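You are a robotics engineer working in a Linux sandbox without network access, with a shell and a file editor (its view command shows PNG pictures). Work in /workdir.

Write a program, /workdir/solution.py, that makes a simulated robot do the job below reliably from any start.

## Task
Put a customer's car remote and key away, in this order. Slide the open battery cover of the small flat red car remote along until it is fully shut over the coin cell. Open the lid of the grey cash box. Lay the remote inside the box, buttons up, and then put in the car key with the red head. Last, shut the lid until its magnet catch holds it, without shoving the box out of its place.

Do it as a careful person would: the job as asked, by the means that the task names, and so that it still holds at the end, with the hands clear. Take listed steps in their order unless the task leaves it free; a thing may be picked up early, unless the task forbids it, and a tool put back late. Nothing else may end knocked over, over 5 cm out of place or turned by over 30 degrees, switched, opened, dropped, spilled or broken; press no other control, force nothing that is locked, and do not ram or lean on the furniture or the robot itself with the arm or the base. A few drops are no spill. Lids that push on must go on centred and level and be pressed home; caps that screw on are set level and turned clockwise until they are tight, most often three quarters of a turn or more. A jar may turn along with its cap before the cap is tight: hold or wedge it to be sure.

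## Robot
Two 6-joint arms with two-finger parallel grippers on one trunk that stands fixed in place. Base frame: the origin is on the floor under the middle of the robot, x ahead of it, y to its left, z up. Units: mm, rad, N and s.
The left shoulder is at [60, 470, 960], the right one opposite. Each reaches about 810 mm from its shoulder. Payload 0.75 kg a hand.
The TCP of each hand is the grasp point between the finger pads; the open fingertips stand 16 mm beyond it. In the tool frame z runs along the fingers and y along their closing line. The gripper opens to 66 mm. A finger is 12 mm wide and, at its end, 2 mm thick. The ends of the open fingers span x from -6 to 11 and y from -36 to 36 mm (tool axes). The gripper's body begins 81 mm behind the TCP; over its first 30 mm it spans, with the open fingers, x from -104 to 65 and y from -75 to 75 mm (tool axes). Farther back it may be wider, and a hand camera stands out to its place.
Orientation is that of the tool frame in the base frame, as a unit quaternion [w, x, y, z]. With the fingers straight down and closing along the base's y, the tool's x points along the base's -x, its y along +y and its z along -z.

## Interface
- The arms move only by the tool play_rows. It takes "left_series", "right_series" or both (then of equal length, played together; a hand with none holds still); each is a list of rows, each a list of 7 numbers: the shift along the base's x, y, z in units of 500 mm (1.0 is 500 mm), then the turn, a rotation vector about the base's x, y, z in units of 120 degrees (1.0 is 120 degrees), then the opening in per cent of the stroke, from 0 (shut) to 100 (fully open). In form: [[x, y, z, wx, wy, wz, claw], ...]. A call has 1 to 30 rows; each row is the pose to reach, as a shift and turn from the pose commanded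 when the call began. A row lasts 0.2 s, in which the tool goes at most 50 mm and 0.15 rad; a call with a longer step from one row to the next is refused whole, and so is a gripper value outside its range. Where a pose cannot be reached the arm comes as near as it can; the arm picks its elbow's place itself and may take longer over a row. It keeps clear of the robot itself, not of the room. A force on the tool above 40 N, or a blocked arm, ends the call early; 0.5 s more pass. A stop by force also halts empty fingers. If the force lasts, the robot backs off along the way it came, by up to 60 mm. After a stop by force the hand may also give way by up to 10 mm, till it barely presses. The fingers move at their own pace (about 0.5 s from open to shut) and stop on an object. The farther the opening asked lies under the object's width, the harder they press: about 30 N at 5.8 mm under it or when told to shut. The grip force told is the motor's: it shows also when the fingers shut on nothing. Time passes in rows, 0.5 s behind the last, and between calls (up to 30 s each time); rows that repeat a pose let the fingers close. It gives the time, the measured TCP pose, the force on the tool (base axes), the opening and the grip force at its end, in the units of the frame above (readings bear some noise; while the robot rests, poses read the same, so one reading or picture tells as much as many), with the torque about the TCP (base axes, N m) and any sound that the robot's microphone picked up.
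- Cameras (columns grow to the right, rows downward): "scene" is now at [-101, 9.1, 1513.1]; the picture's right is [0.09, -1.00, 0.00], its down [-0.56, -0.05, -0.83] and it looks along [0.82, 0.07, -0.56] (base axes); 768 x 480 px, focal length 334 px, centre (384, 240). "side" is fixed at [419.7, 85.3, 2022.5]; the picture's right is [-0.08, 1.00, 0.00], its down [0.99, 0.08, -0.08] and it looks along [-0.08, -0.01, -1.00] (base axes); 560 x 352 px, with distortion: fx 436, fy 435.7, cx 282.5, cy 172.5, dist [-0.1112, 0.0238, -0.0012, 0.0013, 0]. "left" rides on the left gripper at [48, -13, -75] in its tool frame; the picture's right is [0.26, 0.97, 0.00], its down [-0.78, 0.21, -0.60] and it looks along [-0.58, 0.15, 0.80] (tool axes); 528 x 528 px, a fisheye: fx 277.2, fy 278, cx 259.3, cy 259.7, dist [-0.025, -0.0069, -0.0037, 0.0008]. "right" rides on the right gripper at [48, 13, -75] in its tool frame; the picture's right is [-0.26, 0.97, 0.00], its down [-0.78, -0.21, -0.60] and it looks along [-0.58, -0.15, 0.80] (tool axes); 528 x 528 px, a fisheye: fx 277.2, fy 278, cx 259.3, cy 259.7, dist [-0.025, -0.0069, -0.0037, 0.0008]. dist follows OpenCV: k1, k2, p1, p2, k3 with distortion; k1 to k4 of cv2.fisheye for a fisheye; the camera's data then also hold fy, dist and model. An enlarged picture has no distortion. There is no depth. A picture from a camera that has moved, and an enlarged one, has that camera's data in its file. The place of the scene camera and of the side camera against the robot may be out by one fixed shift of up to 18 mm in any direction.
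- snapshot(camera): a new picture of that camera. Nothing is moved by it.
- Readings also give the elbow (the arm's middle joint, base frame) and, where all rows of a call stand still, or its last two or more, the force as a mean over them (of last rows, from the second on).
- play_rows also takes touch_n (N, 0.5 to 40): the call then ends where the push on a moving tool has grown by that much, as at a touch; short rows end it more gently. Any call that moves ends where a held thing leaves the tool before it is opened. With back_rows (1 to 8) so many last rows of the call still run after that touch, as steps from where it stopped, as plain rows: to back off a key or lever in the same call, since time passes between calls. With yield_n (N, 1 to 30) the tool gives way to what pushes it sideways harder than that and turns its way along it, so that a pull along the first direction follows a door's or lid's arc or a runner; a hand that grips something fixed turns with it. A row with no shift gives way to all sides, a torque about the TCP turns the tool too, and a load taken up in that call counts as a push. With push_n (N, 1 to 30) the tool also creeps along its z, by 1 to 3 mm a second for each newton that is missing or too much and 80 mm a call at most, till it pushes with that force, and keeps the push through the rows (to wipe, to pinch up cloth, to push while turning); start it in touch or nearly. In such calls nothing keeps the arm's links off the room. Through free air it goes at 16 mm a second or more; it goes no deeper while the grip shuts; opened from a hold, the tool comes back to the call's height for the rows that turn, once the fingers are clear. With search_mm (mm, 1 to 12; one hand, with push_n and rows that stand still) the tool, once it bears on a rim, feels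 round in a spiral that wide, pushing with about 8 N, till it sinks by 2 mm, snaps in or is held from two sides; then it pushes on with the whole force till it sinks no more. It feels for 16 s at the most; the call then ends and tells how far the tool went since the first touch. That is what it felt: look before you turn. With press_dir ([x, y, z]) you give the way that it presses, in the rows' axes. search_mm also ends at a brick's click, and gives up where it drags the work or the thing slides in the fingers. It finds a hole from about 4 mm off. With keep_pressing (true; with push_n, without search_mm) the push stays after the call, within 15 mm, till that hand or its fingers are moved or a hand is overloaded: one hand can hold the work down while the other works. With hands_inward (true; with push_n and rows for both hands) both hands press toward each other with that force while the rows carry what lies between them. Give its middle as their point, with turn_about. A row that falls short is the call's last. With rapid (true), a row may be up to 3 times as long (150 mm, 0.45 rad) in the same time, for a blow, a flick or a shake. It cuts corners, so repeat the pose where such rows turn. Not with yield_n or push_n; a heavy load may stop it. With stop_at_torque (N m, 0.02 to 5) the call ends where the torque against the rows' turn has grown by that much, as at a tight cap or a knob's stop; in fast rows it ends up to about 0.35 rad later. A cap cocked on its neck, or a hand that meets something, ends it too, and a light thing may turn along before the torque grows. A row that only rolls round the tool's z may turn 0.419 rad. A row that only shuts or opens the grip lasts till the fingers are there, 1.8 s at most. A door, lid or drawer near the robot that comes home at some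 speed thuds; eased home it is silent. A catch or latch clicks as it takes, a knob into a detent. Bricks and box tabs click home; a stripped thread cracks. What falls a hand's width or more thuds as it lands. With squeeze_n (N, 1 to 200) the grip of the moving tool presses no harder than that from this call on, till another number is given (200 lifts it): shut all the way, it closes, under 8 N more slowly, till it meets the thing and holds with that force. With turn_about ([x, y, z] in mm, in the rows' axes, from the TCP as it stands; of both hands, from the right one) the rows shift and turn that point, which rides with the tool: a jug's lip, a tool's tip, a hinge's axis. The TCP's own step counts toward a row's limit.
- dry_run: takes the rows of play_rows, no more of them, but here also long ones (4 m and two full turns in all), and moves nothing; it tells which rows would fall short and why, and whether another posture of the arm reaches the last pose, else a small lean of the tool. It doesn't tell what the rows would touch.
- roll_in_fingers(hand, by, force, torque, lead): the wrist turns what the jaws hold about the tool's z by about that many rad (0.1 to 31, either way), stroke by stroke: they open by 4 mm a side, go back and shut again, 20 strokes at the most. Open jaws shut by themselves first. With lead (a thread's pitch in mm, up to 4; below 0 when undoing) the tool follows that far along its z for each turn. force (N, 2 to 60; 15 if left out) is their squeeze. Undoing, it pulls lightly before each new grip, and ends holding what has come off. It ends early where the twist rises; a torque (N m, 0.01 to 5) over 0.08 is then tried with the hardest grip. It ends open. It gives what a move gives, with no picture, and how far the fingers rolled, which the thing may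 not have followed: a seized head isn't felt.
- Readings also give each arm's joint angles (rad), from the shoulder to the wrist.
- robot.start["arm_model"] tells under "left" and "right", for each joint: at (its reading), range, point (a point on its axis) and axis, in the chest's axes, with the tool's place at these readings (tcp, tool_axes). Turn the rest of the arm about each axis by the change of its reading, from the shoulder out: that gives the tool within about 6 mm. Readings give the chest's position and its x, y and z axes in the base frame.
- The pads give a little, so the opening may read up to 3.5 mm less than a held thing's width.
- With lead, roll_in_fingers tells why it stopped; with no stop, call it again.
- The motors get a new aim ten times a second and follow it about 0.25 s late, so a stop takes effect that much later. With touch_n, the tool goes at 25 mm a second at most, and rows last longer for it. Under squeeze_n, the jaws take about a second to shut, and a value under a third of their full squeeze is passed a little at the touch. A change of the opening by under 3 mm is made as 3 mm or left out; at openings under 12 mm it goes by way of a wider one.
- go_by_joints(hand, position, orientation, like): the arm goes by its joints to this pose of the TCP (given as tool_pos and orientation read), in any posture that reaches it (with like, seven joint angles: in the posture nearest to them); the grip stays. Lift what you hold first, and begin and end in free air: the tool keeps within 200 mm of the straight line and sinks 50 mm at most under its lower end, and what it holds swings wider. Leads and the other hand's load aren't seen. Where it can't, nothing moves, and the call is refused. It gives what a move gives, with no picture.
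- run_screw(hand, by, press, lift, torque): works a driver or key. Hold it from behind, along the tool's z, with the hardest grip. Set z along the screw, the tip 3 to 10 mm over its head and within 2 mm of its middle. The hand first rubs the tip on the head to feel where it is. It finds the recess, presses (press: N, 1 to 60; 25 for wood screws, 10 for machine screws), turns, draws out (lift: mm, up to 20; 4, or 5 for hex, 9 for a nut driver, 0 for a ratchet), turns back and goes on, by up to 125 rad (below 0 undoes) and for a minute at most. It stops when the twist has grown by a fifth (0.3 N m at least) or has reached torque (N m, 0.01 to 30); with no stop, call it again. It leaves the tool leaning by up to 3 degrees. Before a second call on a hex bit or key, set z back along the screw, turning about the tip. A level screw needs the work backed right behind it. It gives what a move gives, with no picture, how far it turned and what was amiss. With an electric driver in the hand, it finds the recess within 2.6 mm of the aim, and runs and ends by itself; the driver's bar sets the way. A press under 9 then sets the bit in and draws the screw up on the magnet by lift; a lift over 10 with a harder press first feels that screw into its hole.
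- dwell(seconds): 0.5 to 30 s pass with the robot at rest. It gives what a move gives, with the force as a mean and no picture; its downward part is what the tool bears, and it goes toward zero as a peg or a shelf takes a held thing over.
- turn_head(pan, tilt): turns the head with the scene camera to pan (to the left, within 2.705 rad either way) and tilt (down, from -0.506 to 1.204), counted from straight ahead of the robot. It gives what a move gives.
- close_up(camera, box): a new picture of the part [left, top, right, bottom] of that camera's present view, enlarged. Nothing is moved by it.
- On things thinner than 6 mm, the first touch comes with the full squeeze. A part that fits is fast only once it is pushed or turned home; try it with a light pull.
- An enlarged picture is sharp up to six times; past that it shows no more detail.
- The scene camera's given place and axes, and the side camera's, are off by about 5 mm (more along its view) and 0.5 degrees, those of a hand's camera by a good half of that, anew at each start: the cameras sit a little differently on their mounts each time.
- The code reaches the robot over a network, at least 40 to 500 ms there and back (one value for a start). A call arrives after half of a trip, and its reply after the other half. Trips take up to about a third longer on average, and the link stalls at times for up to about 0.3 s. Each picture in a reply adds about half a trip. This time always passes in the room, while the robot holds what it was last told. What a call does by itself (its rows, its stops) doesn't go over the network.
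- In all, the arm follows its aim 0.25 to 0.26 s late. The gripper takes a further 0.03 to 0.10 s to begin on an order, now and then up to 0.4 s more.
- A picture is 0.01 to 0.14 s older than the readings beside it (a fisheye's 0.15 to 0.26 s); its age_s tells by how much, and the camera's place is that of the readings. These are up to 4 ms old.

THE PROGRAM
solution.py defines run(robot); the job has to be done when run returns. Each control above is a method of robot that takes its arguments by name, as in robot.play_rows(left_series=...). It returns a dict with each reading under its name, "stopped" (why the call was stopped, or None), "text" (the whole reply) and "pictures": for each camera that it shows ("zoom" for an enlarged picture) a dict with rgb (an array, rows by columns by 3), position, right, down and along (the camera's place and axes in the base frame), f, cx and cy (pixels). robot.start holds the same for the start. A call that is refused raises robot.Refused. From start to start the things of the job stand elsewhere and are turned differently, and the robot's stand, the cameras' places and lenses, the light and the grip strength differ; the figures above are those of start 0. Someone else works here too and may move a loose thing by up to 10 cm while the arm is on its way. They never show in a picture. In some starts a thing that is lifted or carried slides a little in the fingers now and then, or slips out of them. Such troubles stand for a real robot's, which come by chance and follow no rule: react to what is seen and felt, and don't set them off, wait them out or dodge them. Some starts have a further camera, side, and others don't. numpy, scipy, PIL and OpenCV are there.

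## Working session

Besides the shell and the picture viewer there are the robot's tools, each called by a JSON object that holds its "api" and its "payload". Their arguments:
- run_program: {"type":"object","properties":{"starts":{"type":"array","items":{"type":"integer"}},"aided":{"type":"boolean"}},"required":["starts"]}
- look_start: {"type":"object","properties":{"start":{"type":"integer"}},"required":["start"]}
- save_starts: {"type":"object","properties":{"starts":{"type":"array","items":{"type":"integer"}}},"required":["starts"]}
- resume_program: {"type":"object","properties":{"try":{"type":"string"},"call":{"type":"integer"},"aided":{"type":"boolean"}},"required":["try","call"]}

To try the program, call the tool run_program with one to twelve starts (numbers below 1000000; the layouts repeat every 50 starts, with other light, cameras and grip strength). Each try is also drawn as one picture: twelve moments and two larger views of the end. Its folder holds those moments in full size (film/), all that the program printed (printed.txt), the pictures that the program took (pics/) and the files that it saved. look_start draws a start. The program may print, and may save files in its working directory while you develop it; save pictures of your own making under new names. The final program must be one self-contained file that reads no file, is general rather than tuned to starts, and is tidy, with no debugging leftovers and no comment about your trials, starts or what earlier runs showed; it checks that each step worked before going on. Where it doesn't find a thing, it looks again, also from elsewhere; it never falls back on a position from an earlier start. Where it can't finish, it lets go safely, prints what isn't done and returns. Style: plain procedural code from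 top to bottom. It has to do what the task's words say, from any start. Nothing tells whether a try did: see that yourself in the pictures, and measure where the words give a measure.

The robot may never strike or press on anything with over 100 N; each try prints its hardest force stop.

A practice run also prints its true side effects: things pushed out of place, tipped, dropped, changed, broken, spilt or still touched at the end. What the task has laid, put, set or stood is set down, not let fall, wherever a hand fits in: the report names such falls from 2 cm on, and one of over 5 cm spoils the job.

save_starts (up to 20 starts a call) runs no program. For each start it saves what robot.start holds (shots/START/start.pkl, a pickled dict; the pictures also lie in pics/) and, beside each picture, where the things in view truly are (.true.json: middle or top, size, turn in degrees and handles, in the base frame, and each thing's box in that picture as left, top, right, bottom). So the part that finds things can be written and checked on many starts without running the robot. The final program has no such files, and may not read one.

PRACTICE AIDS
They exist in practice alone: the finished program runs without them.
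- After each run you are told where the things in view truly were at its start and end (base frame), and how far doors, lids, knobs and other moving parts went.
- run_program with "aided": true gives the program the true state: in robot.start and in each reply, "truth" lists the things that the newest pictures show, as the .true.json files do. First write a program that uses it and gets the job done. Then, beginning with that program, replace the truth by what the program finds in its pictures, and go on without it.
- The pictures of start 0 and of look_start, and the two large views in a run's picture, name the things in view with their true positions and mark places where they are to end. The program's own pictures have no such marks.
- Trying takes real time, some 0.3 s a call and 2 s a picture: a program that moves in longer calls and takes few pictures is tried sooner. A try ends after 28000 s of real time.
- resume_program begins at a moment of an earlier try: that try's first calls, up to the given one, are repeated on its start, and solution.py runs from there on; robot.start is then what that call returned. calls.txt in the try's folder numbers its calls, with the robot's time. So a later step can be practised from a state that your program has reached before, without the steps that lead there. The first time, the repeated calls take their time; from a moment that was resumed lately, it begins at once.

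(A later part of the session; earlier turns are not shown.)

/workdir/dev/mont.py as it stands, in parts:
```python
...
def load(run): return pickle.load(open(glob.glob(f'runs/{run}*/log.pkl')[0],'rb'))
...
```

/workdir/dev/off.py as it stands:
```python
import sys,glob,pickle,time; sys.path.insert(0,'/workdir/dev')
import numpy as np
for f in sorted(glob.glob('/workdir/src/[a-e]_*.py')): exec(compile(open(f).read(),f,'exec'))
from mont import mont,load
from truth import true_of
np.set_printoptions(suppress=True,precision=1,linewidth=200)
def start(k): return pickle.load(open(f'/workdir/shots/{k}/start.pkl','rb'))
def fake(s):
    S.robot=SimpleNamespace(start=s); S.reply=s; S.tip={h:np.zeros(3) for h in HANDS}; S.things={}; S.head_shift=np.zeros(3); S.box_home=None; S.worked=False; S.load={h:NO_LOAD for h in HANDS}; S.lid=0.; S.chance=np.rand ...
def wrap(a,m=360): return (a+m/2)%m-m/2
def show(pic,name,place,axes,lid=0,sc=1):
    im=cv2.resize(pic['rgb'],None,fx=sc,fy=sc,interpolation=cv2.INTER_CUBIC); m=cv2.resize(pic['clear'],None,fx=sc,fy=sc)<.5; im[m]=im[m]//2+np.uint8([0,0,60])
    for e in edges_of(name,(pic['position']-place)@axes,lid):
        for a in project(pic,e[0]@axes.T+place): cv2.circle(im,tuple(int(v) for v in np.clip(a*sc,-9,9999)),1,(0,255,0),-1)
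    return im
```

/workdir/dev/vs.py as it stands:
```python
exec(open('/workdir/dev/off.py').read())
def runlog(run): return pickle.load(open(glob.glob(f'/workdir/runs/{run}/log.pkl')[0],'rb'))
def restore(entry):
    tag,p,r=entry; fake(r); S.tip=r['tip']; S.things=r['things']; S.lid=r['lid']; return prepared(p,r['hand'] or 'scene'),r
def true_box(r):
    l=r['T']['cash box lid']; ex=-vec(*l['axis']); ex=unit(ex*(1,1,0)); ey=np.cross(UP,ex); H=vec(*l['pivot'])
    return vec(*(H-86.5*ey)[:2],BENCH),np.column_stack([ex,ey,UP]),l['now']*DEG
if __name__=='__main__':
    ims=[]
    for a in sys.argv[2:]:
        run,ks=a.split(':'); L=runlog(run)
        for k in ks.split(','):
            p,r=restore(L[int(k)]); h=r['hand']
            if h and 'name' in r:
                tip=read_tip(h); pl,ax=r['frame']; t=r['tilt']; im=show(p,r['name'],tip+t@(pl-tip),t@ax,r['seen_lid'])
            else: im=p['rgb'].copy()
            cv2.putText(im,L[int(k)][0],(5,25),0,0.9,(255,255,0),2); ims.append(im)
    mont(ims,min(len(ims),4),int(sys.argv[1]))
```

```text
truly, at the start (base frame, mm): red car remote battery cover middle [394.0, -95.0, 894.0], slid to 24.0 (shut 0.0, open 24.0); cash box lid middle [460.0, 87.0, 956.0], turned to -0.0 degrees (shut 0.0, open 105.0); red car remote middle [395.0, -94.0, 886.0], turned -26.0 degrees; car key middle [352.0, 274.0, 883.0], turned 63.0 degrees; blister pack middle [450.0, 519.0, 884.0], turned -87.0 degrees; blister pack middle [451.0, 429.0, 884.0], turned -88.0 degrees; blister pack middle [451.0, 609.0, 884.0], turned -91.0 degrees; access card middle [497.0, -372.0, 883.0], turned -91.0 degrees; battery pack middle [520.0, -620.0, 906.0], turned -82.0 degrees; card tray middle [530.0, -320.0, 886.0], turned -90.0 degrees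; access card middle [563.0, -372.0, 883.0], turned -89.0 degrees; access card middle [497.0, -268.0, 883.0], turned -91.0 degrees; battery pack middle [510.0, -730.0, 906.0], turned -95.0 degrees; access card middle [563.0, -268.0, 883.0], turned -90.0 degrees; red car remote unlock button middle [393.0, -120.0, 896.0], slid to -0.0 (shut 0.0, open 2.0); red car remote lock button middle [376.0, -111.0, 896.0], slid to -0.0 (shut 0.0, open 2.0)
truly, at the end (base frame, mm): red car remote battery cover middle [461.0, 79.0, 898.0], slid to 0.0 (shut 0.0, open 24.0); cash box lid middle [459.0, 85.0, 956.0], turned to -0.0 degrees (shut 0.0, open 105.0); red car remote middle [483.0, 74.0, 890.0], turned 77.0 degrees; car key middle [409.0, 109.0, 887.0], turned 58.0 degrees; blister pack middle [450.0, 519.0, 884.0], turned -87.0 degrees; blister pack middle [451.0, 429.0, 884.0], turned -88.0 degrees; blister pack middle [451.0, 609.0, 884.0], turned -91.0 degrees; access card middle [497.0, -372.0, 883.0], turned -91.0 degrees; battery pack middle [520.0, -620.0, 906.0], turned -82.0 degrees; card tray middle [530.0, -320.0, 886.0], turned -90.0 degrees; access card middle [563.0, -372.0, 883.0], turned -89.0 degrees; access card middle [497.0, -268.0, 883.0], turned -91.0 degrees; battery pack middle [510.0, -730.0, 906.0], turned -95.0 degrees; access card middle [563.0, -268.0, 883.0], turned -90.0 degrees
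truly, parts that move: red car remote battery cover slides from 0 (shut) to 24 (open) mm: 24 at the start, -0 to 24 on the way, 0 at the end; cash box lid turns from 0 (shut) to 105 (open) degrees: -0 at the start, -0 to 105 on the way, -0 at the end; red car remote unlock button slides from 0 (shut) to 2 (open) mm: -0 at the start, -0 to -0 on the way, -0 at the end; red car remote lock button slides from 0 (shut) to 2 (open) mm: -0 at the start, -0 to -0 on the way, -0 at the end; label printer print button slides from 0 (shut) to 2 (open) mm: -0 at the start, -0 to -0 on the way, -0 at the end; electronics bench cards drawer slides from 0 (shut) to 330 (open) mm: 0 at the start, 0 to 0 on the way, 0 at the end; label printer lid turns from 0 (shut) to 100 (open) degrees: -0 at the start, -0 to -0 on the way, -0 at the end; heat sealer arm turns from 0 (shut) to 28 (open) degrees: -0 at the start, -0 to -0 on the way, -0 at the end
36 cover 24.7 24.0; 49 cover 4.2 4.0; 58 STOP stopped in row 6 (right hand): the held thing left the tool; the commanded pose is now the; 58 HEARD thud; 66 cover 0.0 0.0; 69 == shut-bat True [461 89 -22]; 115 carry remote r c1 True; 147 hold_box l True 0 lid -0.0; 165 break_catch r True 1 lid 19.4; 179 ajar 20 lid 20.4; 219 == open-box True [470 92 -21]; 273 carry remote l c1 True; 273 == layi-rem True [470 92 -21]; 331 carry key l c3 True; 331 == putt-key True [470 92 -21]; 368 HEARD click; 385 == shut-box True [456 98 -24]; 430 move_box off [-1. -2.] -0.1; 430 == leav-box True [460 87 -22]

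start 72: the program ran to its end; ended at 477 s after 226 calls; force stops 0; side effects: none; picture: runs/056_start72/film.png
truly, at the start (base frame, mm): red car remote battery cover middle [406.0, -132.0, 894.0], slid to 24.0 (shut 0.0, open 24.0); cash box lid middle [418.0, 160.0, 956.0], turned to -0.0 degrees (shut 0.0, open 105.0); red car remote middle [407.0, -131.0, 886.0], turned -21.0 degrees; car key middle [358.0, 338.0, 883.0], turned -1.0 degrees; cash box middle [420.0, 159.0, 906.0], turned -131.0 degrees; access card middle [497.0, -372.0, 883.0], turned -91.0 degrees; battery pack middle [520.0, -620.0, 906.0], turned -82.0 degrees; card tray middle [530.0, -320.0, 886.0], turned -90.0 degrees; access card middle [563.0, -372.0, 883.0], turned -89.0 degrees; access card middle [497.0, -268.0, 883.0], turned -91.0 degrees; battery pack middle [510.0, -730.0, 906.0], turned -95.0 degrees; red car remote unlock button middle [407.0, -157.0, 896.0], slid to -0.0 (shut 0.0, open 2.0); blister pack middle [451.0, 429.0, 884.0], turned -88.0 degrees; red car remote lock button middle [389.0, -150.0, 896.0], slid to -0.0 (shut 0.0, open 2.0); access card middle [563.0, -268.0, 883.0], turned -90.0 degrees
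truly, at the end (base frame, mm): red car remote battery cover middle [427.0, 131.0, 898.0], slid to 0.0 (shut 0.0, open 24.0); cash box lid middle [419.0, 160.0, 956.0], turned to -0.0 degrees (shut 0.0, open 105.0); red car remote middle [409.0, 117.0, 890.0], turned -52.0 degrees; car key middle [461.0, 204.0, 887.0], turned -52.0 degrees; blister pack middle [451.0, 429.0, 884.0], turned -88.0 degrees; blister pack middle [450.0, 519.0, 884.0], turned -87.0 degrees; blister pack middle [451.0, 609.0, 884.0], turned -91.0 degrees; access card middle [497.0, -372.0, 883.0], turned -91.0 degrees; battery pack middle [520.0, -620.0, 906.0], turned -82.0 degrees; card tray middle [530.0, -320.0, 886.0], turned -90.0 degrees; access card middle [563.0, -372.0, 883.0], turned -89.0 degrees; access card middle [497.0, -268.0, 883.0], turned -91.0 degrees; battery pack middle [510.0, -730.0, 906.0], turned -95.0 degrees; cash box middle [421.0, 158.0, 906.0], turned -133.0 degrees; access card middle [563.0, -268.0, 883.0], turned -90.0 degrees
truly, parts that move: red car remote battery cover slides from 0 (shut) to 24 (open) mm: 24 at the start, -0 to 24 on the way, 0 at the end; cash box lid turns from 0 (shut) to 105 (open) degrees: -0 at the start, -0 to 105 on the way, -0 at the end; red car remote unlock button slides from 0 (shut) to 2 (open) mm: -0 at the start, -0 to -0 on the way, -0 at the end; red car remote lock button slides from 0 (shut) to 2 (open) mm: -0 at the start, -0 to -0 on the way, -0 at the end; label printer print button slides from 0 (shut) to 2 (open) mm: -0 at the start, -0 to -0 on the way, -0 at the end; electronics bench cards drawer slides from 0 (shut) to 330 (open) mm: 0 at the start, 0 to 0 on the way, 0 at the end; heat sealer arm turns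 from 0 (shut) to 28 (open) degrees: -0 at the start, -0 to -0 on the way, -0 at the end; label printer lid turns from 0 (shut) to 100 (open) degrees: -0 at the start, -0 to -0 on the way, -0 at the end
38 cover 23.9 24.0; 49 cover 3.8 4.0; 56 HEARD thud; 64 cover 0.1 0.0; 66 == shut-bat True [420 159 -131]; 103 hold_box r True 0 lid -0.0; 122 HEARD click; 125 break_catch l True 1 lid -0.0; 138 ajar 0 lid -0.0; 145 == open-box False [426 167 -133]; 205 hold_box r True 1 lid -0.0; 222 break_catch l True 2 lid 20.2; 234 ajar 21 lid 21.3; 271 == open-box True [436 168 -133]; 322 carry remote r c5 True; 322 == layi-rem True [436 167 -133]; 366 carry key l c0 True; 366 == putt-key True [439 169 -133]; 399 HEARD click; 415 == shut-box True [439 171 -132]; 447 move_box off [-11.2 -11.7] -1.7; 447 == leav-box False [409 147 -133]; 477 move_box off [ 0.6 -0.9] -1.9; 477 == leav-box True [421 158 -133]

start 74: the program ran to its end; ended at 338 s after 163 calls; force stops 0; side effects: none; picture: runs/056_start74/film.png
truly, at the start (base frame, mm): red car remote battery cover middle [353.0, -208.0, 894.0], slid to 24.0 (shut 0.0, open 24.0); cash box lid middle [518.0, -120.0, 956.0], turned to -0.0 degrees (shut 0.0, open 105.0); red car remote middle [354.0, -209.0, 886.0], turned -134.0 degrees; car key middle [387.0, 83.0, 883.0], turned -179.0 degrees; blister pack middle [451.0, 409.0, 884.0], turned -91.0 degrees; red car remote unlock button middle [330.0, -199.0, 896.0], slid to -0.0 (shut 0.0, open 2.0); red car remote lock button middle [343.0, -185.0, 896.0], slid to -0.0 (shut 0.0, open 2.0); coin cell middle [370.0, -224.0, 890.0], turned -134.0 degrees; blister pack middle [450.0, 319.0, 884.0], turned -87.0 degrees; key record middle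 [450.0, 680.0, 880.0], its own corners [[336.0, 548.0, 880.0], [545.0, 533.0, 880.0], [564.0, 812.0, 880.0], [355.0, 827.0, 880.0]], 100% lying open; blister pack middle [451.0, 229.0, 884.0], turned -88.0 degrees; cash box middle [520.0, -120.0, 906.0], turned -90.0 degrees
truly, at the end (base frame, mm): red car remote battery cover middle [542.0, -158.0, 898.0], slid to 0.0 (shut 0.0, open 24.0); cash box lid middle [519.0, -117.0, 956.0], turned to -0.0 degrees (shut 0.0, open 105.0); red car remote middle [519.0, -158.0, 890.0], turned -89.0 degrees; car key middle [517.0, -84.0, 887.0], turned -169.0 degrees; blister pack middle [451.0, 409.0, 884.0], turned -91.0 degrees; access card middle [497.0, -468.0, 883.0], turned -91.0 degrees; blister pack middle [450.0, 319.0, 884.0], turned -87.0 degrees; access card middle [497.0, -572.0, 883.0], turned -91.0 degrees; card tray middle [530.0, -520.0, 886.0], turned -90.0 degrees; access card middle [563.0, -468.0, 883.0], turned -90.0 degrees; key record middle [450.0, 680.0, 880.0], its own corners [[336.0, 548.0, 880.0], [545.0, 533.0, 880.0], [564.0, 812.0, 880.0], [355.0, 827.0, 880.0]], 100% lying open; blister pack middle [451.0, 229.0, 884.0], turned -88.0 degrees; access card middle [563.0, -572.0, 883.0], turned -89.0 degrees; red car remote unlock button middle [496.0, -167.0, 900.0], slid to -0.0 (shut 0.0, open 2.0)
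truly, parts that move: red car remote battery cover slides from 0 (shut) to 24 (open) mm: 24 at the start, -0 to 24 on the way, 0 at the end; cash box lid turns from 0 (shut) to 105 (open) degrees: -0 at the start, -0 to 105 on the way, -0 at the end; red car remote unlock button slides from 0 (shut) to 2 (open) mm: -0 at the start, -0 to -0 on the way, -0 at the end; red car remote lock button slides from 0 (shut) to 2 (open) mm: -0 at the start, -0 to -0 on the way, -0 at the end; label printer print button slides from 0 (shut) to 2 (open) mm: -0 at the start, -0 to -0 on the way, -0 at the end; electronics bench cards drawer slides from 0 (shut) to 330 (open) mm: 0 at the start, 0 to 0 on the way, 0 at the end; label printer lid turns from 0 (shut) to 100 (open) degrees: -0 at the start, -0 to -0 on the way, -0 at the end; card encoder encode button slides from 0 (shut) to 2 (open) mm: -0 at the start, -0 to -0 on the way, -0 at the end
35 cover 23.9 24.0; 47 cover 3.8 4.0; 55 HEARD thud; 63 cover -0.1 0.0; 65 == shut-bat True [520 -120 -90]; 90 hold_box r True 0 lid -0.0; 110 break_catch l True 1 lid 17.7; 122 ajar 20 lid 20.3; 162 == open-box True [526 -112 -90]; 204 carry remote r c1 True; 204 == layi-rem True [527 -109 -90]; 257 carry key r c8 True; 257 == putt-key True [529 -108 -90]; 298 HEARD click; 302 == shut-box True [511 -178 -86]; 337 move_box off [2.2 2.4] -0.3; 337 == leav-box True [521 -117 -90]

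start 75: the program ran to its end; ended at 345 s after 161 calls; force stops 0; side effects: none; picture: runs/056_start75/film.png
truly, at the start (base frame, mm): red car remote battery cover middle [405.0, -154.0, 894.0], slid to 24.0 (shut 0.0, open 24.0); cash box lid middle [408.0, 68.0, 956.0], turned to -0.0 degrees (shut 0.0, open 105.0); red car remote middle [406.0, -155.0, 886.0], turned -148.0 degrees; cash box top [408.0, 66.0, 884.0], turned -171.0 degrees; car key middle [434.0, 342.0, 883.0], turned -92.0 degrees; blister pack middle [451.0, 429.0, 884.0], turned -88.0 degrees; blister pack middle [450.0, 519.0, 884.0], turned -87.0 degrees; blister pack middle [451.0, 609.0, 884.0], turned -91.0 degrees; access card middle [497.0, -372.0, 883.0], turned -91.0 degrees; battery pack middle [520.0, -620.0, 906.0], turned -82.0 degrees; card tray middle [530.0, -320.0, 886.0], turned -90.0 degrees; access card middle [563.0, -372.0, 883.0], turned -89.0 degrees; access card middle [497.0, -268.0, 883.0], turned -91.0 degrees; coin cell middle [417.0, -174.0, 890.0], turned -148.0 degrees; battery pack middle [510.0, -730.0, 906.0], turned -95.0 degrees; red car remote unlock button middle [385.0, -140.0, 896.0], slid to -0.0 (shut 0.0, open 2.0)
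truly, at the end (base frame, mm): red car remote battery cover middle [349.0, 40.0, 898.0], slid to 0.0 (shut 0.0, open 24.0); cash box lid middle [408.0, 71.0, 956.0], turned to -0.0 degrees (shut 0.0, open 105.0); red car remote middle [371.0, 48.0, 890.0], turned 110.0 degrees; cash box top [409.0, 68.0, 884.0], turned -170.0 degrees; car key middle [460.0, 85.0, 887.0], turned 111.0 degrees; blister pack middle [451.0, 429.0, 884.0], turned -88.0 degrees; blister pack middle [450.0, 519.0, 884.0], turned -87.0 degrees; blister pack middle [451.0, 609.0, 884.0], turned -91.0 degrees; access card middle [497.0, -372.0, 883.0], turned -91.0 degrees; battery pack middle [520.0, -620.0, 906.0], turned -82.0 degrees; card tray middle [530.0, -320.0, 886.0], turned -90.0 degrees; access card middle [563.0, -372.0, 883.0], turned -89.0 degrees; access card middle [497.0, -268.0, 883.0], turned -91.0 degrees; battery pack middle [510.0, -730.0, 906.0], turned -95.0 degrees; access card middle [563.0, -268.0, 883.0], turned -90.0 degrees
truly, parts that move: red car remote battery cover slides from 0 (shut) to 24 (open) mm: 24 at the start, -0 to 24 on the way, 0 at the end; cash box lid turns from 0 (shut) to 105 (open) degrees: -0 at the start, -0 to 105 on the way, -0 at the end; red car remote unlock button slides from 0 (shut) to 2 (open) mm: -0 at the start, -0 to -0 on the way, -0 at the end; red car remote lock button slides from 0 (shut) to 2 (open) mm: -0 at the start, -0 to -0 on the way, -0 at the end; label printer print button slides from 0 (shut) to 2 (open) mm: -0 at the start, -0 to -0 on the way, -0 at the end; electronics bench cards drawer slides from 0 (shut) to 330 (open) mm: 0 at the start, 0 to 0 on the way, 0 at the end; label printer lid turns from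 0 (shut) to 100 (open) degrees: -0 at the start, -0 to -0 on the way, -0 at the end; heat sealer arm turns from 0 (shut) to 28 (open) degrees: -0 at the start, -0 to -0 on the way, -0 at the end
31 cover 23.6 24.0; 43 cover 3.7 4.1; 50 HEARD thud; 58 cover -0.3 0.0; 60 == shut-bat True [408 66 -171]; 92 hold_box r True 0 lid -0.0; 108 break_catch l True 1 lid 19.5; 121 ajar 19 lid 21.4; 157 == open-box True [420 56 -172]; 211 carry remote r c3 True; 211 == layi-rem True [419 54 -171]; 264 carry key l c1 True; 264 == putt-key True [418 54 -171]; 296 HEARD click; 314 == shut-box True [416 52 -170]; 344 move_box off [0.6 2.3] 1.3; 344 == leav-box True [409 68 -170]

start 77: the program ran to its end; ended at 607 s after 269 calls; force stops 2, the hardest at 40 N; side effects: none; picture: runs/056_start77/film.png
truly, at the start (base frame, mm): red car remote battery cover middle [413.0, -145.0, 894.0], slid to 24.0 (shut 0.0, open 24.0); cash box lid middle [485.0, 63.0, 956.0], turned to -0.0 degrees (shut 0.0, open 105.0); red car remote middle [412.0, -144.0, 886.0], turned 53.0 degrees; car key middle [600.0, 266.0, 883.0], turned 65.0 degrees; blister pack middle [501.0, 429.0, 884.0], turned -88.0 degrees; blister pack middle [500.0, 519.0, 884.0], turned -87.0 degrees; blister pack middle [501.0, 609.0, 884.0], turned -91.0 degrees; access card middle [547.0, -372.0, 883.0], turned -91.0 degrees; battery pack middle [570.0, -620.0, 906.0], turned -82.0 degrees; card tray middle [580.0, -320.0, 886.0], turned -90.0 degrees; access card middle [547.0, -268.0, 883.0], turned -91.0 degrees; red car remote lock button middle [426.0, -166.0, 896.0], slid to -0.0 (shut 0.0, open 2.0); access card middle [613.0, -372.0, 883.0], turned -89.0 degrees; red car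 remote unlock button middle [437.0, -151.0, 896.0], slid to -0.0 (shut 0.0, open 2.0); coin cell middle [394.0, -131.0, 890.0], turned 53.0 degrees; battery pack middle [560.0, -730.0, 906.0], turned -95.0 degrees
truly, at the end (base frame, mm): red car remote battery cover middle [509.0, 33.0, 898.0], slid to 0.0 (shut 0.0, open 24.0); cash box lid middle [485.0, 61.0, 956.0], turned to -0.0 degrees (shut 0.0, open 105.0); red car remote middle [494.0, 16.0, 890.0], turned -41.0 degrees; car key middle [463.0, 106.0, 887.0], turned 98.0 degrees; blister pack middle [501.0, 429.0, 884.0], turned -88.0 degrees; blister pack middle [500.0, 519.0, 884.0], turned -87.0 degrees; blister pack middle [501.0, 609.0, 884.0], turned -91.0 degrees; access card middle [547.0, -372.0, 883.0], turned -91.0 degrees; battery pack middle [570.0, -620.0, 906.0], turned -82.0 degrees; card tray middle [580.0, -320.0, 886.0], turned -90.0 degrees; access card middle [547.0, -268.0, 883.0], turned -91.0 degrees; access card middle [613.0, -372.0, 883.0], turned -89.0 degrees
truly, parts that move: red car remote battery cover slides from 0 (shut) to 24 (open) mm: 24 at the start, -0 to 24 on the way, 0 at the end; cash box lid turns from 0 (shut) to 105 (open) degrees: -0 at the start, -0 to 105 on the way, -0 at the end; red car remote lock button slides from 0 (shut) to 2 (open) mm: -0 at the start, -0 to -0 on the way, -0 at the end; red car remote unlock button slides from 0 (shut) to 2 (open) mm: -0 at the start, -0 to -0 on the way, -0 at the end; label printer print button slides from 0 (shut) to 2 (open) mm: -0 at the start, -0 to -0 on the way, -0 at the end; electronics bench cards drawer slides from 0 (shut) to 330 (open) mm: 0 at the start, 0 to 0 on the way, 0 at the end;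 heat sealer arm turns from 0 (shut) to 28 (open) degrees: -0 at the start, -0 to -0 on the way, -0 at the end; label printer lid turns from 0 (shut) to 100 (open) degrees: -0 at the start, -0 to -0 on the way, -0 at the end
34 cover 24.3 24.0; 47 cover 4.5 4.0; 56 HEARD thud; 64 cover 0.5 0.0; 67 == shut-bat True [483 63 77]; 103 drag key l c3 True; 137 STOP stopped in row 6 (right hand): the force on the tool passed its limit at 40 N (the reading; 140 STOP stopped in row 4 (right hand): the force on the tool passed its limit at 40 N (the reading; 153 move_box off [3.  1.3] 0.1; 192 carry key l c12 True; 235 carry key r c3 True; 261 hold_box l True 0 lid -0.0; 281 break_catch r True 1 lid -0.0; 294 sight#36 box NONE q0.37 lid13 d [0. 0. 0.] tilt [0. 0. 0.] tip [174.  -10.9 181.7]; 300 == open-box False [446 58 52]; 348 hold_box l True 1 lid -0.0; 365 break_catch r True 2 lid 19.8; 382 ajar 24 lid 23.2; 415 == open-box True [431 54 52]; 465 carry remote r c3 True; 465 == layi-rem True [432 53 52]; 518 carry key r c2 True; 518 == putt-key True [431 53 52]; 555 HEARD click; 568 == shut-box True [432 53 52]; 606 move_box off [-0.  -1.2] 0.7; 606 == leav-box True [483 62 78]

start 78: the program ran to its end; ended at 418 s after 195 calls; force stops 0; side effects: none; picture: runs/056_start78/film.png
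truly, at the start (base frame, mm): red car remote battery cover middle [336.0, -107.0, 894.0], slid to 24.0 (shut 0.0, open 24.0); cash box lid middle [415.0, 79.0, 956.0], turned to -0.0 degrees (shut 0.0, open 105.0); red car remote middle [337.0, -108.0, 886.0], turned -132.0 degrees; cash box top [415.0, 81.0, 884.0], turned -8.0 degrees; car key middle [361.0, 311.0, 883.0], turned -8.0 degrees; blister pack middle [451.0, 429.0, 884.0], turned -88.0 degrees; blister pack middle [450.0, 519.0, 884.0], turned -87.0 degrees; blister pack middle [451.0, 609.0, 884.0], turned -91.0 degrees; access card middle [497.0, -372.0, 883.0], turned -91.0 degrees; battery pack middle [520.0, -620.0, 906.0], turned -82.0 degrees; card tray middle [530.0, -320.0, 886.0], turned -90.0 degrees; access card middle [563.0, -372.0, 883.0], turned -89.0 degrees; access card middle [497.0, -268.0, 883.0], turned -91.0 degrees; battery pack middle [510.0, -730.0, 906.0], turned -95.0 degrees; access card middle [563.0, -268.0, 883.0], turned -90.0 degrees; coin cell middle [353.0, -123.0, 890.0], turned -132.0 degrees
truly, at the end (base frame, mm): red car remote battery cover middle [372.0, 60.0, 898.0], slid to 0.0 (shut 0.0, open 24.0); cash box lid middle [412.0, 77.0, 956.0], turned to -0.0 degrees (shut 0.0, open 105.0); red car remote middle [376.0, 82.0, 890.0], turned 170.0 degrees; cash box top [413.0, 79.0, 884.0], turned -10.0 degrees; car key middle [457.0, 63.0, 887.0], turned -10.0 degrees; blister pack middle [451.0, 429.0, 884.0], turned -88.0 degrees; blister pack middle [450.0, 519.0, 884.0], turned -87.0 degrees; blister pack middle [451.0, 609.0, 884.0], turned -91.0 degrees; access card middle [497.0, -372.0, 883.0], turned -91.0 degrees; battery pack middle [520.0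, -620.0, 906.0], turned -82.0 degrees; card tray middle [530.0, -320.0, 886.0], turned -90.0 degrees; access card middle [563.0, -372.0, 883.0], turned -89.0 degrees; access card middle [497.0, -268.0, 883.0], turned -91.0 degrees; battery pack middle [510.0, -730.0, 906.0], turned -95.0 degrees; access card middle [563.0, -268.0, 883.0], turned -90.0 degrees
truly, parts that move: red car remote battery cover slides from 0 (shut) to 24 (open) mm: 24 at the start, -0 to 24 on the way, 0 at the end; cash box lid turns from 0 (shut) to 105 (open) degrees: -0 at the start, -0 to 105 on the way, -0 at the end; red car remote lock button slides from 0 (shut) to 2 (open) mm: -0 at the start, -0 to -0 on the way, -0 at the end; red car remote unlock button slides from 0 (shut) to 2 (open) mm: -0 at the start, -0 to -0 on the way, -0 at the end; label printer print button slides from 0 (shut) to 2 (open) mm: -0 at the start, -0 to -0 on the way, -0 at the end; electronics bench cards drawer slides from 0 (shut) to 330 (open) mm: 0 at the start, 0 to 0 on the way, 0 at the end; label printer lid turns from 0 (shut) to 100 (open) degrees: -0 at the start, -0 to -0 on the way, -0 at the end; heat sealer arm turns from 0 (shut) to 28 (open) degrees: -0 at the start, -0 to -0 on the way, -0 at the end
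33 cover 23.6 24.0; 46 cover 3.6 4.0; 54 HEARD thud; 62 cover -0.1 0.0; 64 == shut-bat True [415 81 -8]; 98 hold_box l True 0 lid -0.0; 114 break_catch r True 1 lid 20.1; 127 ajar 21 lid 21.6; 163 == open-box True [422 88 -7]; 188 STOP stopped in row 6 (left hand): the held thing left the tool; the commanded pose is now the; 188 HEARD thud; 191 carry remote l c1 False; 191 == layi-rem False [422 88 -7]; 240 carry remote r c2 True; 240 == layi-rem True [422 88 -7]; 289 carry key l c1 True; 289 == putt-key True [423 89 -7]; 322 HEARD click; 340 == shut-box True [422 91 -8]; 383 move_box off [3.2 9.3] 0.4; 383 == leav-box False [419 91 -8]; 417 move_box off [-3.4 -2.5] -2.0; 417 == leav-box True [413 79 -10]

start 79: the program ran to its end; ended at 440 s after 233 calls; force stops 1, the hardest at 40 N; side effects: cash box was pushed out of place; picture: runs/056_start79/film.png
truly, at the start (base frame, mm): red car remote battery cover middle [321.0, -12.0, 894.0], slid to 24.0 (shut 0.0, open 24.0); cash box lid middle [489.0, 36.0, 956.0], turned to -0.0 degrees (shut 0.0, open 105.0); red car remote middle [321.0, -13.0, 886.0], turned -171.0 degrees; car key middle [422.0, 322.0, 883.0], turned -58.0 degrees; blister pack middle [451.0, 429.0, 884.0], turned -88.0 degrees; blister pack middle [450.0, 519.0, 884.0], turned -87.0 degrees; blister pack middle [451.0, 609.0, 884.0], turned -91.0 degrees; access card middle [497.0, -372.0, 883.0], turned -91.0 degrees; battery pack middle [520.0, -620.0, 906.0], turned -82.0 degrees; card tray middle [530.0, -320.0, 886.0], turned -90.0 degrees; access card middle [563.0, -372.0, 883.0], turned -89.0 degrees; access card middle [497.0, -268.0, 883.0], turned -91.0 degrees; battery pack middle [510.0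, -730.0, 906.0], turned -95.0 degrees; access card middle [563.0, -268.0, 883.0], turned -90.0 degrees
truly, at the end (base frame, mm): red car remote battery cover middle [316.0, 188.0, 894.0], slid to 0.0 (shut 0.0, open 24.0); cash box lid middle [413.0, 76.0, 956.0], turned to -0.0 degrees (shut 0.0, open 105.0); red car remote middle [319.0, 210.0, 886.0], turned 174.0 degrees; cash box top [411.0, 75.0, 884.0], turned 123.0 degrees; car key middle [422.0, 322.0, 883.0], turned -58.0 degrees; blister pack middle [451.0, 429.0, 884.0], turned -88.0 degrees; blister pack middle [450.0, 519.0, 884.0], turned -87.0 degrees; blister pack middle [451.0, 609.0, 884.0], turned -91.0 degrees; access card middle [497.0, -372.0, 883.0], turned -91.0 degrees; red car remote unlock button middle [312.0, 235.0, 896.0], slid to -0.0 (shut 0.0, open 2.0); red car remote lock button middle [331.0, 233.0, 896.0], slid to -0.0 (shut 0.0, open 2.0); battery pack middle [520.0, -620.0, 906.0], turned -82.0 degrees; card tray middle [530.0, -320.0, 886.0], turned -90.0 degrees; access card middle [563.0, -372.0, 883.0], turned -89.0 degrees; access card middle [497.0, -268.0, 883.0], turned -91.0 degrees; battery pack middle [510.0, -730.0, 906.0], turned -95.0 degrees
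truly, parts that move: red car remote battery cover slides from 0 (shut) to 24 (open) mm: 24 at the start, 0 to 24 on the way, 0 at the end; cash box lid turns from 0 (shut) to 105 (open) degrees: -0 at the start, -0 to -0 on the way, -0 at the end; red car remote lock button slides from 0 (shut) to 2 (open) mm: -0 at the start, -0 to 1.2 on the way, -0 at the end; red car remote unlock button slides from 0 (shut) to 2 (open) mm: -0 at the start, -0 to -0 on the way, -0 at the end; label printer print button slides from 0 (shut) to 2 (open) mm: -0 at the start, -0 to -0 on the way, -0 at the end; electronics bench cards drawer slides from 0 (shut) to 330 (open) mm: 0 at the start, 0 to 0 on the way, 0 at the end; label printer lid turns from 0 (shut) to 100 (open) degrees: -0 at the start, -0 to -0 on the way, -0 at the end; card encoder encode button slides from 0 (shut) to 2 (open) mm: -0 at the start, -0 to -0 on the way, -0 at the end
Not done: opening the box, laying the remote in the box, putting the key in the box, shutting the box, leaving the box in its place (five attempts failed).
34 cover 24.3 24.0; 44 cover 4.1 4.0; 51 STOP stopped in row 6 (right hand): the force on the tool passed its limit at 40 N (the reading; 51 HEARD thud, click; 54 HEARD click; 57 cover 0.5 0.0; 59 == shut-bat True [487 36 95]; 104 carry remote l c4 True; 146 move_box off [-9.2 -7.1] -0.1; 165 hold_box r True 0 lid -0.0; 180 break_catch l True 1 lid -0.0; 192 sight#29 box NONE q0.29 lid23 d [-13.6  -2.4  24.2] tilt [-6.6 -3.1  0. ] tip [-156.5  -32.7  110. ]; 192 ajar 0 lid -0.0; 198 == open-box False [438 33 120]; 264 hold_box r False 1 lid -0.0; 264 == open-box False [435 39 120]; 320 hold_box r False 1 lid -0.0; 320 == open-box False [428 49 121]; 375 hold_box r False 1 lid -0.0;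 375 == open-box False [419 65 122]; 431 hold_box r False 1 lid -0.0; 431 == open-box False [411 75 123]

start 81: the program ran to its end; ended at 381 s after 194 calls; force stops 0; side effects: none; picture: runs/056_start81/film.png
truly, at the start (base frame, mm): red car remote battery cover middle [421.0, -81.0, 894.0], slid to 24.0 (shut 0.0, open 24.0); cash box lid middle [478.0, 97.0, 956.0], turned to -0.0 degrees (shut 0.0, open 105.0); red car remote middle [422.0, -82.0, 886.0], turned -112.0 degrees; car key middle [344.0, 342.0, 883.0], turned 114.0 degrees; access card middle [497.0, -372.0, 883.0], turned -91.0 degrees; battery pack middle [520.0, -620.0, 906.0], turned -82.0 degrees; cash box middle [476.0, 97.0, 906.0], turned 88.0 degrees; card tray middle [530.0, -320.0, 886.0], turned -90.0 degrees; access card middle [563.0, -372.0, 883.0], turned -89.0 degrees; access card middle [497.0, -268.0, 883.0], turned -91.0 degrees; battery pack middle [510.0, -730.0, 906.0], turned -95.0 degrees; red car remote lock button middle [403.0, -64.0, 896.0], slid to -0.0 (shut 0.0, open 2.0); blister pack middle [451.0, 429.0, 884.0], turned -88.0 degrees; access card middle [563.0, -268.0, 883.0], turned -90.0 degrees; red car remote unlock button middle [396.0, -82.0, 896.0], slid to -0.0 (shut 0.0, open 2.0)
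truly, at the end (base frame, mm): red car remote battery cover middle [469.0, 31.0, 898.0], slid to 0.0 (shut 0.0, open 24.0); cash box lid middle [483.0, 94.0, 956.0], turned to -0.0 degrees (shut 0.0, open 105.0); red car remote middle [474.0, 53.0, 890.0], turned 166.0 degrees; car key middle [478.0, 153.0, 887.0], turned 168.0 degrees; blister pack middle [451.0, 429.0, 884.0], turned -88.0 degrees; blister pack middle [450.0, 519.0, 884.0], turned -87.0 degrees; blister pack middle [451.0, 609.0, 884.0], turned -91.0 degrees; access card middle [497.0, -372.0, 883.0], turned -91.0 degrees; battery pack middle [520.0, -620.0, 906.0], turned -82.0 degrees; card tray middle [530.0, -320.0, 886.0], turned -90.0 degrees; access card middle [563.0, -372.0, 883.0], turned -89.0 degrees; access card middle [497.0, -268.0, 883.0], turned -91.0 degrees; battery pack middle [510.0, -730.0, 906.0], turned -95.0 degrees; access card middle [563.0, -268.0, 883.0], turned -90.0 degrees
truly, parts that move: red car remote battery cover slides from 0 (shut) to 24 (open) mm: 24 at the start, -0 to 24 on the way, 0 at the end; cash box lid turns from 0 (shut) to 105 (open) degrees: -0 at the start, -0 to 105 on the way, -0 at the end; red car remote lock button slides from 0 (shut) to 2 (open) mm: -0 at the start, -0 to -0 on the way, -0 at the end; red car remote unlock button slides from 0 (shut) to 2 (open) mm: -0 at the start, -0 to -0 on the way, -0 at the end; label printer print button slides from 0 (shut) to 2 (open) mm: -0 at the start, -0 to -0 on the way, -0 at the end; electronics bench cards drawer slides from 0 (shut) to 330 (open) mm: 0 at the start, 0 to 0 on the way, 0 at the end; label printer lid turns from 0 (shut) to 100 (open) degrees: -0 at the start, -0 to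 -0 on the way, -0 at the end
34 cover 24.1 24.0; 44 cover 3.8 3.9; 50 HEARD thud; 58 cover -0.4 0.0; 59 == shut-bat True [476 97 88]; 92 drag remote r c5 True; 138 move_box off [-1.4  1.6] 0.9; 159 hold_box r True 0 lid -0.0; 182 break_catch l True 2 lid 17.4; 194 ajar 20 lid 20.1; 228 == open-box True [424 103 114]; 267 carry remote r c9 True; 267 == layi-rem True [424 103 114]; 306 carry key l c0 True; 306 == putt-key True [424 104 114]; 335 HEARD click; 348 == shut-box True [418 129 117]; 380 move_box off [ 4.6 -2.5] -1.0; 380 == leav-box True [481 94 87]

start 83: the program ran to its end; ended at 359 s after 166 calls; force stops 0; side effects: none; picture: runs/056_start83/film.png
truly, at the start (base frame, mm): red car remote battery cover middle [389.0, -132.0, 894.0], slid to 24.0 (shut 0.0, open 24.0); cash box lid middle [470.0, 70.0, 956.0], turned to -0.0 degrees (shut 0.0, open 105.0); red car remote middle [388.0, -133.0, 886.0], turned 130.0 degrees; car key middle [545.0, 301.0, 883.0], turned -124.0 degrees; blister pack middle [450.0, 519.0, 884.0], turned -87.0 degrees; blister pack middle [451.0, 429.0, 884.0], turned -88.0 degrees; blister pack middle [451.0, 609.0, 884.0], turned -91.0 degrees; access card middle [497.0, -372.0, 883.0], turned -91.0 degrees; battery pack middle [520.0, -620.0, 906.0], turned -82.0 degrees; card tray middle [530.0, -320.0, 886.0], turned -90.0 degrees; access card middle [563.0, -372.0, 883.0], turned -89.0 degrees; access card middle [497.0, -268.0, 883.0], turned -91.0 degrees; battery pack middle [510.0, -730.0, 906.0], turned -95.0 degrees; coin cell middle [371.0, -147.0, 890.0], turned 130.0 degrees; access card middle [563.0, -268.0, 883.0], turned -90.0 degrees; red car remote lock button middle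 [413.0, -125.0, 896.0], slid to -0.0 (shut 0.0, open 2.0)
truly, at the end (base frame, mm): red car remote battery cover middle [458.0, 9.0, 898.0], slid to 0.0 (shut 0.0, open 24.0); cash box lid middle [467.0, 69.0, 956.0], turned to -0.0 degrees (shut 0.0, open 105.0); red car remote middle [466.0, 31.0, 890.0], turned 161.0 degrees; car key middle [476.0, 124.0, 887.0], turned -179.0 degrees; blister pack middle [451.0, 429.0, 884.0], turned -88.0 degrees; blister pack middle [450.0, 519.0, 884.0], turned -87.0 degrees; blister pack middle [451.0, 609.0, 884.0], turned -91.0 degrees; access card middle [497.0, -372.0, 883.0], turned -91.0 degrees; battery pack middle [520.0, -620.0, 906.0], turned -82.0 degrees; card tray middle [530.0, -320.0, 886.0], turned -90.0 degrees; access card middle [497.0, -268.0, 883.0], turned -91.0 degrees; access card middle [563.0, -372.0, 883.0], turned -89.0 degrees; battery pack middle [510.0, -730.0, 906.0], turned -95.0 degrees; access card middle [563.0, -268.0, 883.0], turned -90.0 degrees
truly, parts that move: red car remote battery cover slides from 0 (shut) to 24 (open) mm: 24 at the start, -0 to 24 on the way, 0 at the end; cash box lid turns from 0 (shut) to 105 (open) degrees: -0 at the start, -0 to 105 on the way, -0 at the end; red car remote lock button slides from 0 (shut) to 2 (open) mm: -0 at the start, -0 to -0 on the way, -0 at the end; red car remote unlock button slides from 0 (shut) to 2 (open) mm: -0 at the start, -0 to -0 on the way, -0 at the end; label printer print button slides from 0 (shut) to 2 (open) mm: -0 at the start, -0 to -0 on the way, -0 at the end; electronics bench cards drawer slides from 0 (shut) to 330 (open) mm: 0 at the start, 0 to 0 on the way, 0 at the end; label printer lid turns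 from 0 (shut) to 100 (open) degrees: -0 at the start, -0 to -0 on the way, -0 at the end; heat sealer arm turns from 0 (shut) to 28 (open) degrees: -0 at the start, -0 to -0 on the way, -0 at the end
35 cover 24.3 24.0; 47 cover 4.4 4.1; 55 HEARD thud; 62 cover 0.4 0.0; 65 == shut-bat True [472 70 -99]; 95 hold_box r True 0 lid -0.0; 119 break_catch l True 1 lid 18.2; 132 ajar 20 lid 20.3; 177 == open-box True [488 75 -101]; 236 carry remote r c3 True; 236 == layi-rem True [487 76 -102]; 281 carry key l c1 True; 281 == putt-key True [487 76 -102]; 317 HEARD click; 327 == shut-box True [487 75 -101]; 358 move_box off [-1.8 -1.7] -0.2; 358 == leav-box True [470 68 -99]
```

```bash
cd /workdir && for s in 79 66; do sed -n '/cover 4/,/== shut-bat/p' runs/056_start$s/log.txt | cut -c1-150; done; sed -n '/cover 3/,/== shut-bat/p' runs/056_start74/log.txt | cut -c1-150; grep -h "w[23][0-9]\.[0-9] g[23]" runs/056*/log.txt | grep stay | head -0; sed -n '/== putt/,/== shut-box/p' runs/056_start74/log.txt | cut -c1-170;  sed -n '/== putt/,/== shut-box/p' runs/056_start81/log.txt | cut -c1-170
```

```text
   44 cover 4.1 4.0
   46  move r at [-5.9 20.9 31.5] w50.0 g0 F[-13 -16   1] e [-1.2 -1.3  2.7]
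   46 sight#11 remote ok q0.89 lid0 d [ -1.9 -14.6  -7.3] tilt [-1.3 -2.2  0. ] tip [-8.6 20.7 32.4]
   48  move r at [-4.7 21.2 17.9] w50.0 g0 F[-13 -15   0] e [ 0.3 -0.8  0. ]
   50  move r at [-4.7 21.  12.4] w50.0 g0 F[-5 -6 16] e [ 0.2 -1.   1.5]
   51  stay r at [-4.5 21.  12.3] w50.3 g0 F[-9 -8  9]
   51 STOP stopped in row 6 (right hand): the force on the tool passed its limit at 40 N (the reading
   51 HEARD thud, click
   52  stay r at [-3.3 19.9 14.9] w57.8 g33 F[1 1 1]
   54  stay r at [-6.3 19.  15. ] w57.5 g33 F[-13 -12  -2]
   54 HEARD click
   56  move r at [-8.  18.3 45.2] w57.5 g32 F[  1   2 -10] e [-1.7 -0.7  5.2]
   57  move r at [-4.6 15.4 61.9] w66.0 g0 F[10 14 -5] e [-1.8 -1.   6. ]
   57 sight#12 remote ok q0.70 lid0 d [-4.5  7.9 -5.8] tilt [-2.8 -4.   0. ] tip [-25.   28.5  60.4]
   57 cover 0.5 0.0
   59  move r at [-23.5  27.2 110.9] w66.0 g0 F[  0   2 -10] e [-1.2 -3.3 10.5]
   59 == shut-bat True [487 36 95]
   43 cover 4.3 4.0
   46  move r at [-0.1 22.  27.6] w50.1 g0 F[ 2 -2  5] e [-0.1 -0.2 -0.4]
   46 sight#11 remote ok q0.89 lid0 d [-10.1   2.6  -1.4] tilt [2.2 1.2 0. ] tip [ 0.3 21.5 28.6]
   48  move r at [-0.3 22.3 17.2] w50.1 g0 F[-1 -1  4] e [-0.3  0.3  0.2]
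   49  move r at [-0.1 22.6 10.2] w50.4 g0 F[ 2  1 13] e [-0.1  0.6  0.2]
   51  stay r at [-0.1 22.6 10.4] w50.4 g1 F[-1  1  5]
   51 STOP stopped in row 6 (right hand): the force on the tool passed its limit at 40 N (the reading
   51 HEARD thud, click
   53  stay r at [ 0.2 21.4 12.6] w30.8 g6 F[-3  1  0]
   55  stay r at [ 1.2 21.2 14. ] w45.6 g0 F[ 1  0 -4]
   57  move r at [ 4.6 19.3 46.3] w45.6 g0 F[-2  0 -9] e [ 3.4 -1.9  7.2]
   58  move r at [ 3.  15.1 58.6] w65.8 g0 F[-4  4 -8] e [ 3.  -1.3  3.6]
   58 sight#12 remote ok q0.88 lid0 d [-7.2 -2.5 -0.6] tilt [3.8 2.  0. ] tip [ 8.  18.6 57.8]
   58 cover 0.2 0.0
   60  move r at [ 10.7  19.2 101.9] w65.8 g0 F[-1  0 -9] e [ 2.7 -1.3  4.2]
   60 == shut-bat True [456 101 -19]
   47 cover 3.8 4.0
   50  move r at [-8.8 24.3 33.9] w50.0 g0 F[11 -2  1] e [-4.5  2.1  4.2]
   50 sight#11 remote ok q0.81 lid0 d [4.  7.1 7.7] tilt [2.3 3.8 0. ] tip [-8.7 23.8 34.6]
   52  move r at [-2.9 22.1 16.9] w50.0 g0 F[-1  1  7] e [ 1.8  0.1 -1.8]
   54  move r at [-3.8 21.3 11.8] w50.2 g0 F[ 4 -1 11] e [ 0.9 -0.7  0. ]
   55  stay r at [-3.8 21.1 11.9] w50.0 g1 F[-1  0  5]
   55 HEARD thud
   58  stay r at [-4.3 20.7 13.7] w29.8 g33 F[2 2 6]
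   60  stay r at [-4.5 19.9 14.1] w45.7 g0 F[-4  1  0]
   62  move r at [-5.1 19.4 38.7] w45.7 g0 F[-3  0 -9] e [-0.6 -0.5 -0.4]
   63  move r at [-0.9 15.6 56.3] w66.0 g0 F[-5  1 -7] e [-0.2 -0.9 -0.4]
   63 sight#12 remote ok q0.80 lid0 d [-3.9 16.4  8.1] tilt [2.3 4.4 0. ] tip [ 0.3 27.8 55.9]
   63 cover -0.1 0.0
   65  move r at [ 2.6 31.2 98.6] w66.0 g0 F[-3  1 -9] e [-3.2  1.4  2.7]
   65 == shut-bat True [520 -120 -90]
  257 == putt-key True [529 -108 -90]
  266  travel r e [-4.9 -6.3 10.1] q [0.0, -0.14, 1.39, 0.0, 1.89, 0.0]
  266 survey#35 @132 {'b': [524, -110, -90]} lid 105 | lid 105.0 piv [615.0, -108.0, 934.0] cov 0.0 rem [526.0, -148.0, 890.0] key [523.0, -74.0, 887.0]
  275  travel r e [ 3.   1.5 -9.8] q [-0.05, 0.77, 0.89, 1.51, 1.28, 1.75]
  275 sight#36 box ok q0.70 lid105 d [ 16.  -15.6  18.1] tilt [ 4.1 -0.1  0. ] tip [163.7 113.2 232.7]
  279  move r at [183.  119.6 184. ] w63.9 g0 F[-2  2  4] e [-3.3  1.8 -6.6]
  279 sight#37 box ok q0.72 lid105 d [ 20.6 -17.9  18.5] tilt [ 3.6 -0.   0. ] tip [179.6 117.  183.6]
  284  move r at [106.8 148.9 174.2] w63.9 g0 F[  5 -22  -1] e [ 2.5  2.4 -8.7]
  293  move r at [ 81.8 -34.  113.9] w65.6 g1 F[-3 19 -7] e [-0.5  4.1 -7.1]
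  298  move r at [171.6 -34.4 138.2] w65.6 g1 F[ -4   3 -12] e [-0.7  3.7 -2.7]
  298 HEARD click
  302  travel r e [ 2.6 -0.8  6. ] q [0.0, -0.14, 1.39, 0.0, 1.89, 0.0]
  302 survey#38 @144 {'b': [500, -181, -86]} lid 0 | lid -0.0 piv [596.0, -174.0, 934.0] cov 0.0 rem [510.0, -220.0, 890.0] key [502.0, -146.0, 887.0]
  302 == shut-box True [511 -178 -86]
  306 == putt-key True [424 104 114]
  311  travel l e [ 0.9  1.  10.9] q [0.0, -0.14, 1.39, 0.0, 1.89, 0.0]
  311 survey#42 @164 {'b': [432, 96, 114]} lid 105 | lid 105.0 piv [345.0, 69.0, 934.0] cov 0.0 rem [436.0, 64.0, 890.0] key [394.0, 154.0, 887.0]
  317  travel l e [-0.3  1.3  2.1] q [-0.19, -0.36, 2.24, -1.57, 1.29, -1.03]
  317 sight#43 box ok q0.66 lid105 d [-8.3  7.5 -3.6] tilt [0.5 0.7 0. ] tip [177.6 112.6 266.3]
  321  move l at [187.7 121.9 187.4] w66.0 g0 F[-4  1  7] e [ 1.4  4.1 -3.2]
  321 sight#44 box ok q0.69 lid105 d [-12.6   6.9  -5.7] tilt [-0.2  0.2  0. ] tip [185.4 119.4 189.4]
  326  move l at [102.5 146.6 173.9] w66.0 g0 F[12  3 -1] e [-1.8  0.1 -9. ]
  335  move l at [ 84.1 -38.1 111.6] w65.8 g1 F[12  9 -2] e [ 1.8 -0.  -9.3]
  335 HEARD click
  340  move l at [172.1 -34.1 146.8] w65.5 g0 F[-10 -11  -3] e [-0.2  4.   5.8]
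  348  travel l e [-6.3 -0.7  3.1] q [0.0, -0.14, 1.39, 0.0, 1.89, 0.0]
  348 survey#45 @176 {'b': [423, 121, 117]} lid 0 | lid -0.0 piv [341.0, 89.0, 934.0] cov 0.0 rem [433.0, 90.0, 890.0] key [386.0, 178.0, 887.0]
  348 == shut-box True [418 129 117]
```

```bash
cd /workdir && OMP_NUM_THREADS=1 python3 dev/vs.py 440 056_start79:9,11,12; python3 - <<'E'
import pickle
L=pickle.load(open('runs/056_start79/log.pkl','rb'))
for k in (9,11,12):
    t,p,r=L[k]; T=r['T']; print(t,r['clock'],T['red car remote']['centre'],T['red car remote']['yaw'])
E
grep -h -B1 -A1 "HEARD thud" runs/05[236]*/log.txt | grep -A2 "w[45][0-9]\.[0-9] g[0-9] " | grep -v "^--" | grep "g[23]" | awk '{print $(NF-5),$(NF-4),$(NF-3)}' | head -0; grep -n "play_rows" runs/056_start79/calls.txt | sed -n '14,26p'
```

```text
9_remote 44.0 [320.0, -15.0, 886.0] -172.0
11_remote 46.3 [320.0, -15.0, 886.0] -172.0
12_remote 56.7 [319.0, 6.0, 886.0] 151.0
31:31 46.3 s play_rows
33:33 48.0 s play_rows
34:34 49.5 s play_rows
35:35 50.7 s play_rows
36:36 52.5 s play_rows
37:37 54.0 s play_rows
38:38 55.6 s play_rows
39:39 56.7 s play_rows
42:42 58.6 s play_rows
43:43 63.8 s play_rows
44:44 67.7 s play_rows
49:49 76.1 s play_rows
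50:50 77.3 s play_rows
```

View /workdir/v/m.png

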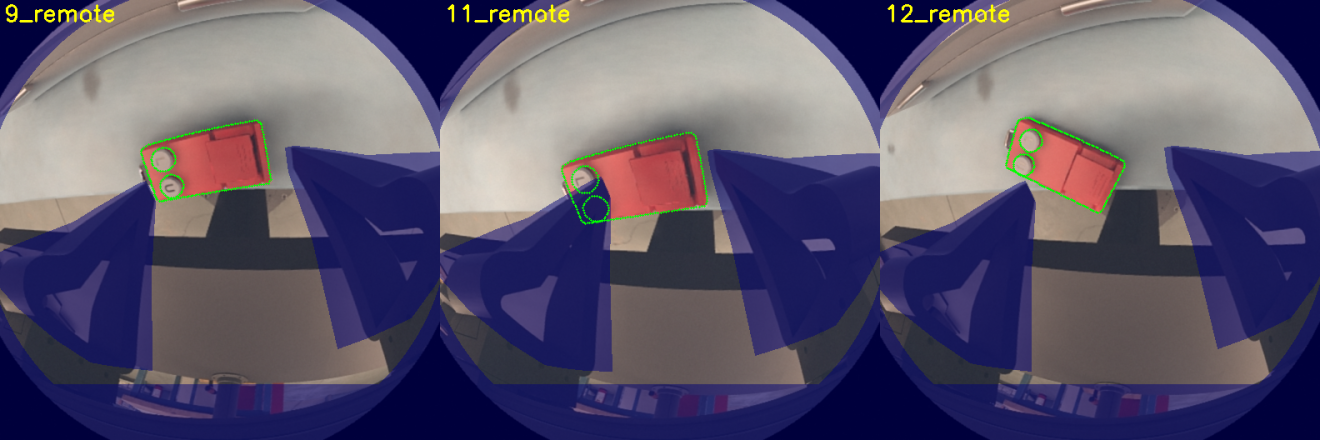

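```bash
cd /workdir && cat > solution.py <<'E'
import numpy as np
def run(robot):
    out=[]
    for w in (44,38,35,32,29,26,23):
        r=robot.play_rows(right_series=[[0,0,0,0,0,0,w/66*100]]*2)
        out.append(f"{w}: w{r['right_width']} g{r['right_grip_force']} z{r['right_tool_pos'][2]} F{r['right_contact_force']} {r.get('heard')} {str(r['stopped'])[:60]}")
    print("\n".join(out))
E
grep -n "" runs/056_start79/calls.txt | sed -n '1,2p;35,36p'
```

```text
1:1 1.2 s turn_head
2:2 1.3 s snapshot
35:35 50.7 s play_rows
36:36 52.5 s play_rows
```

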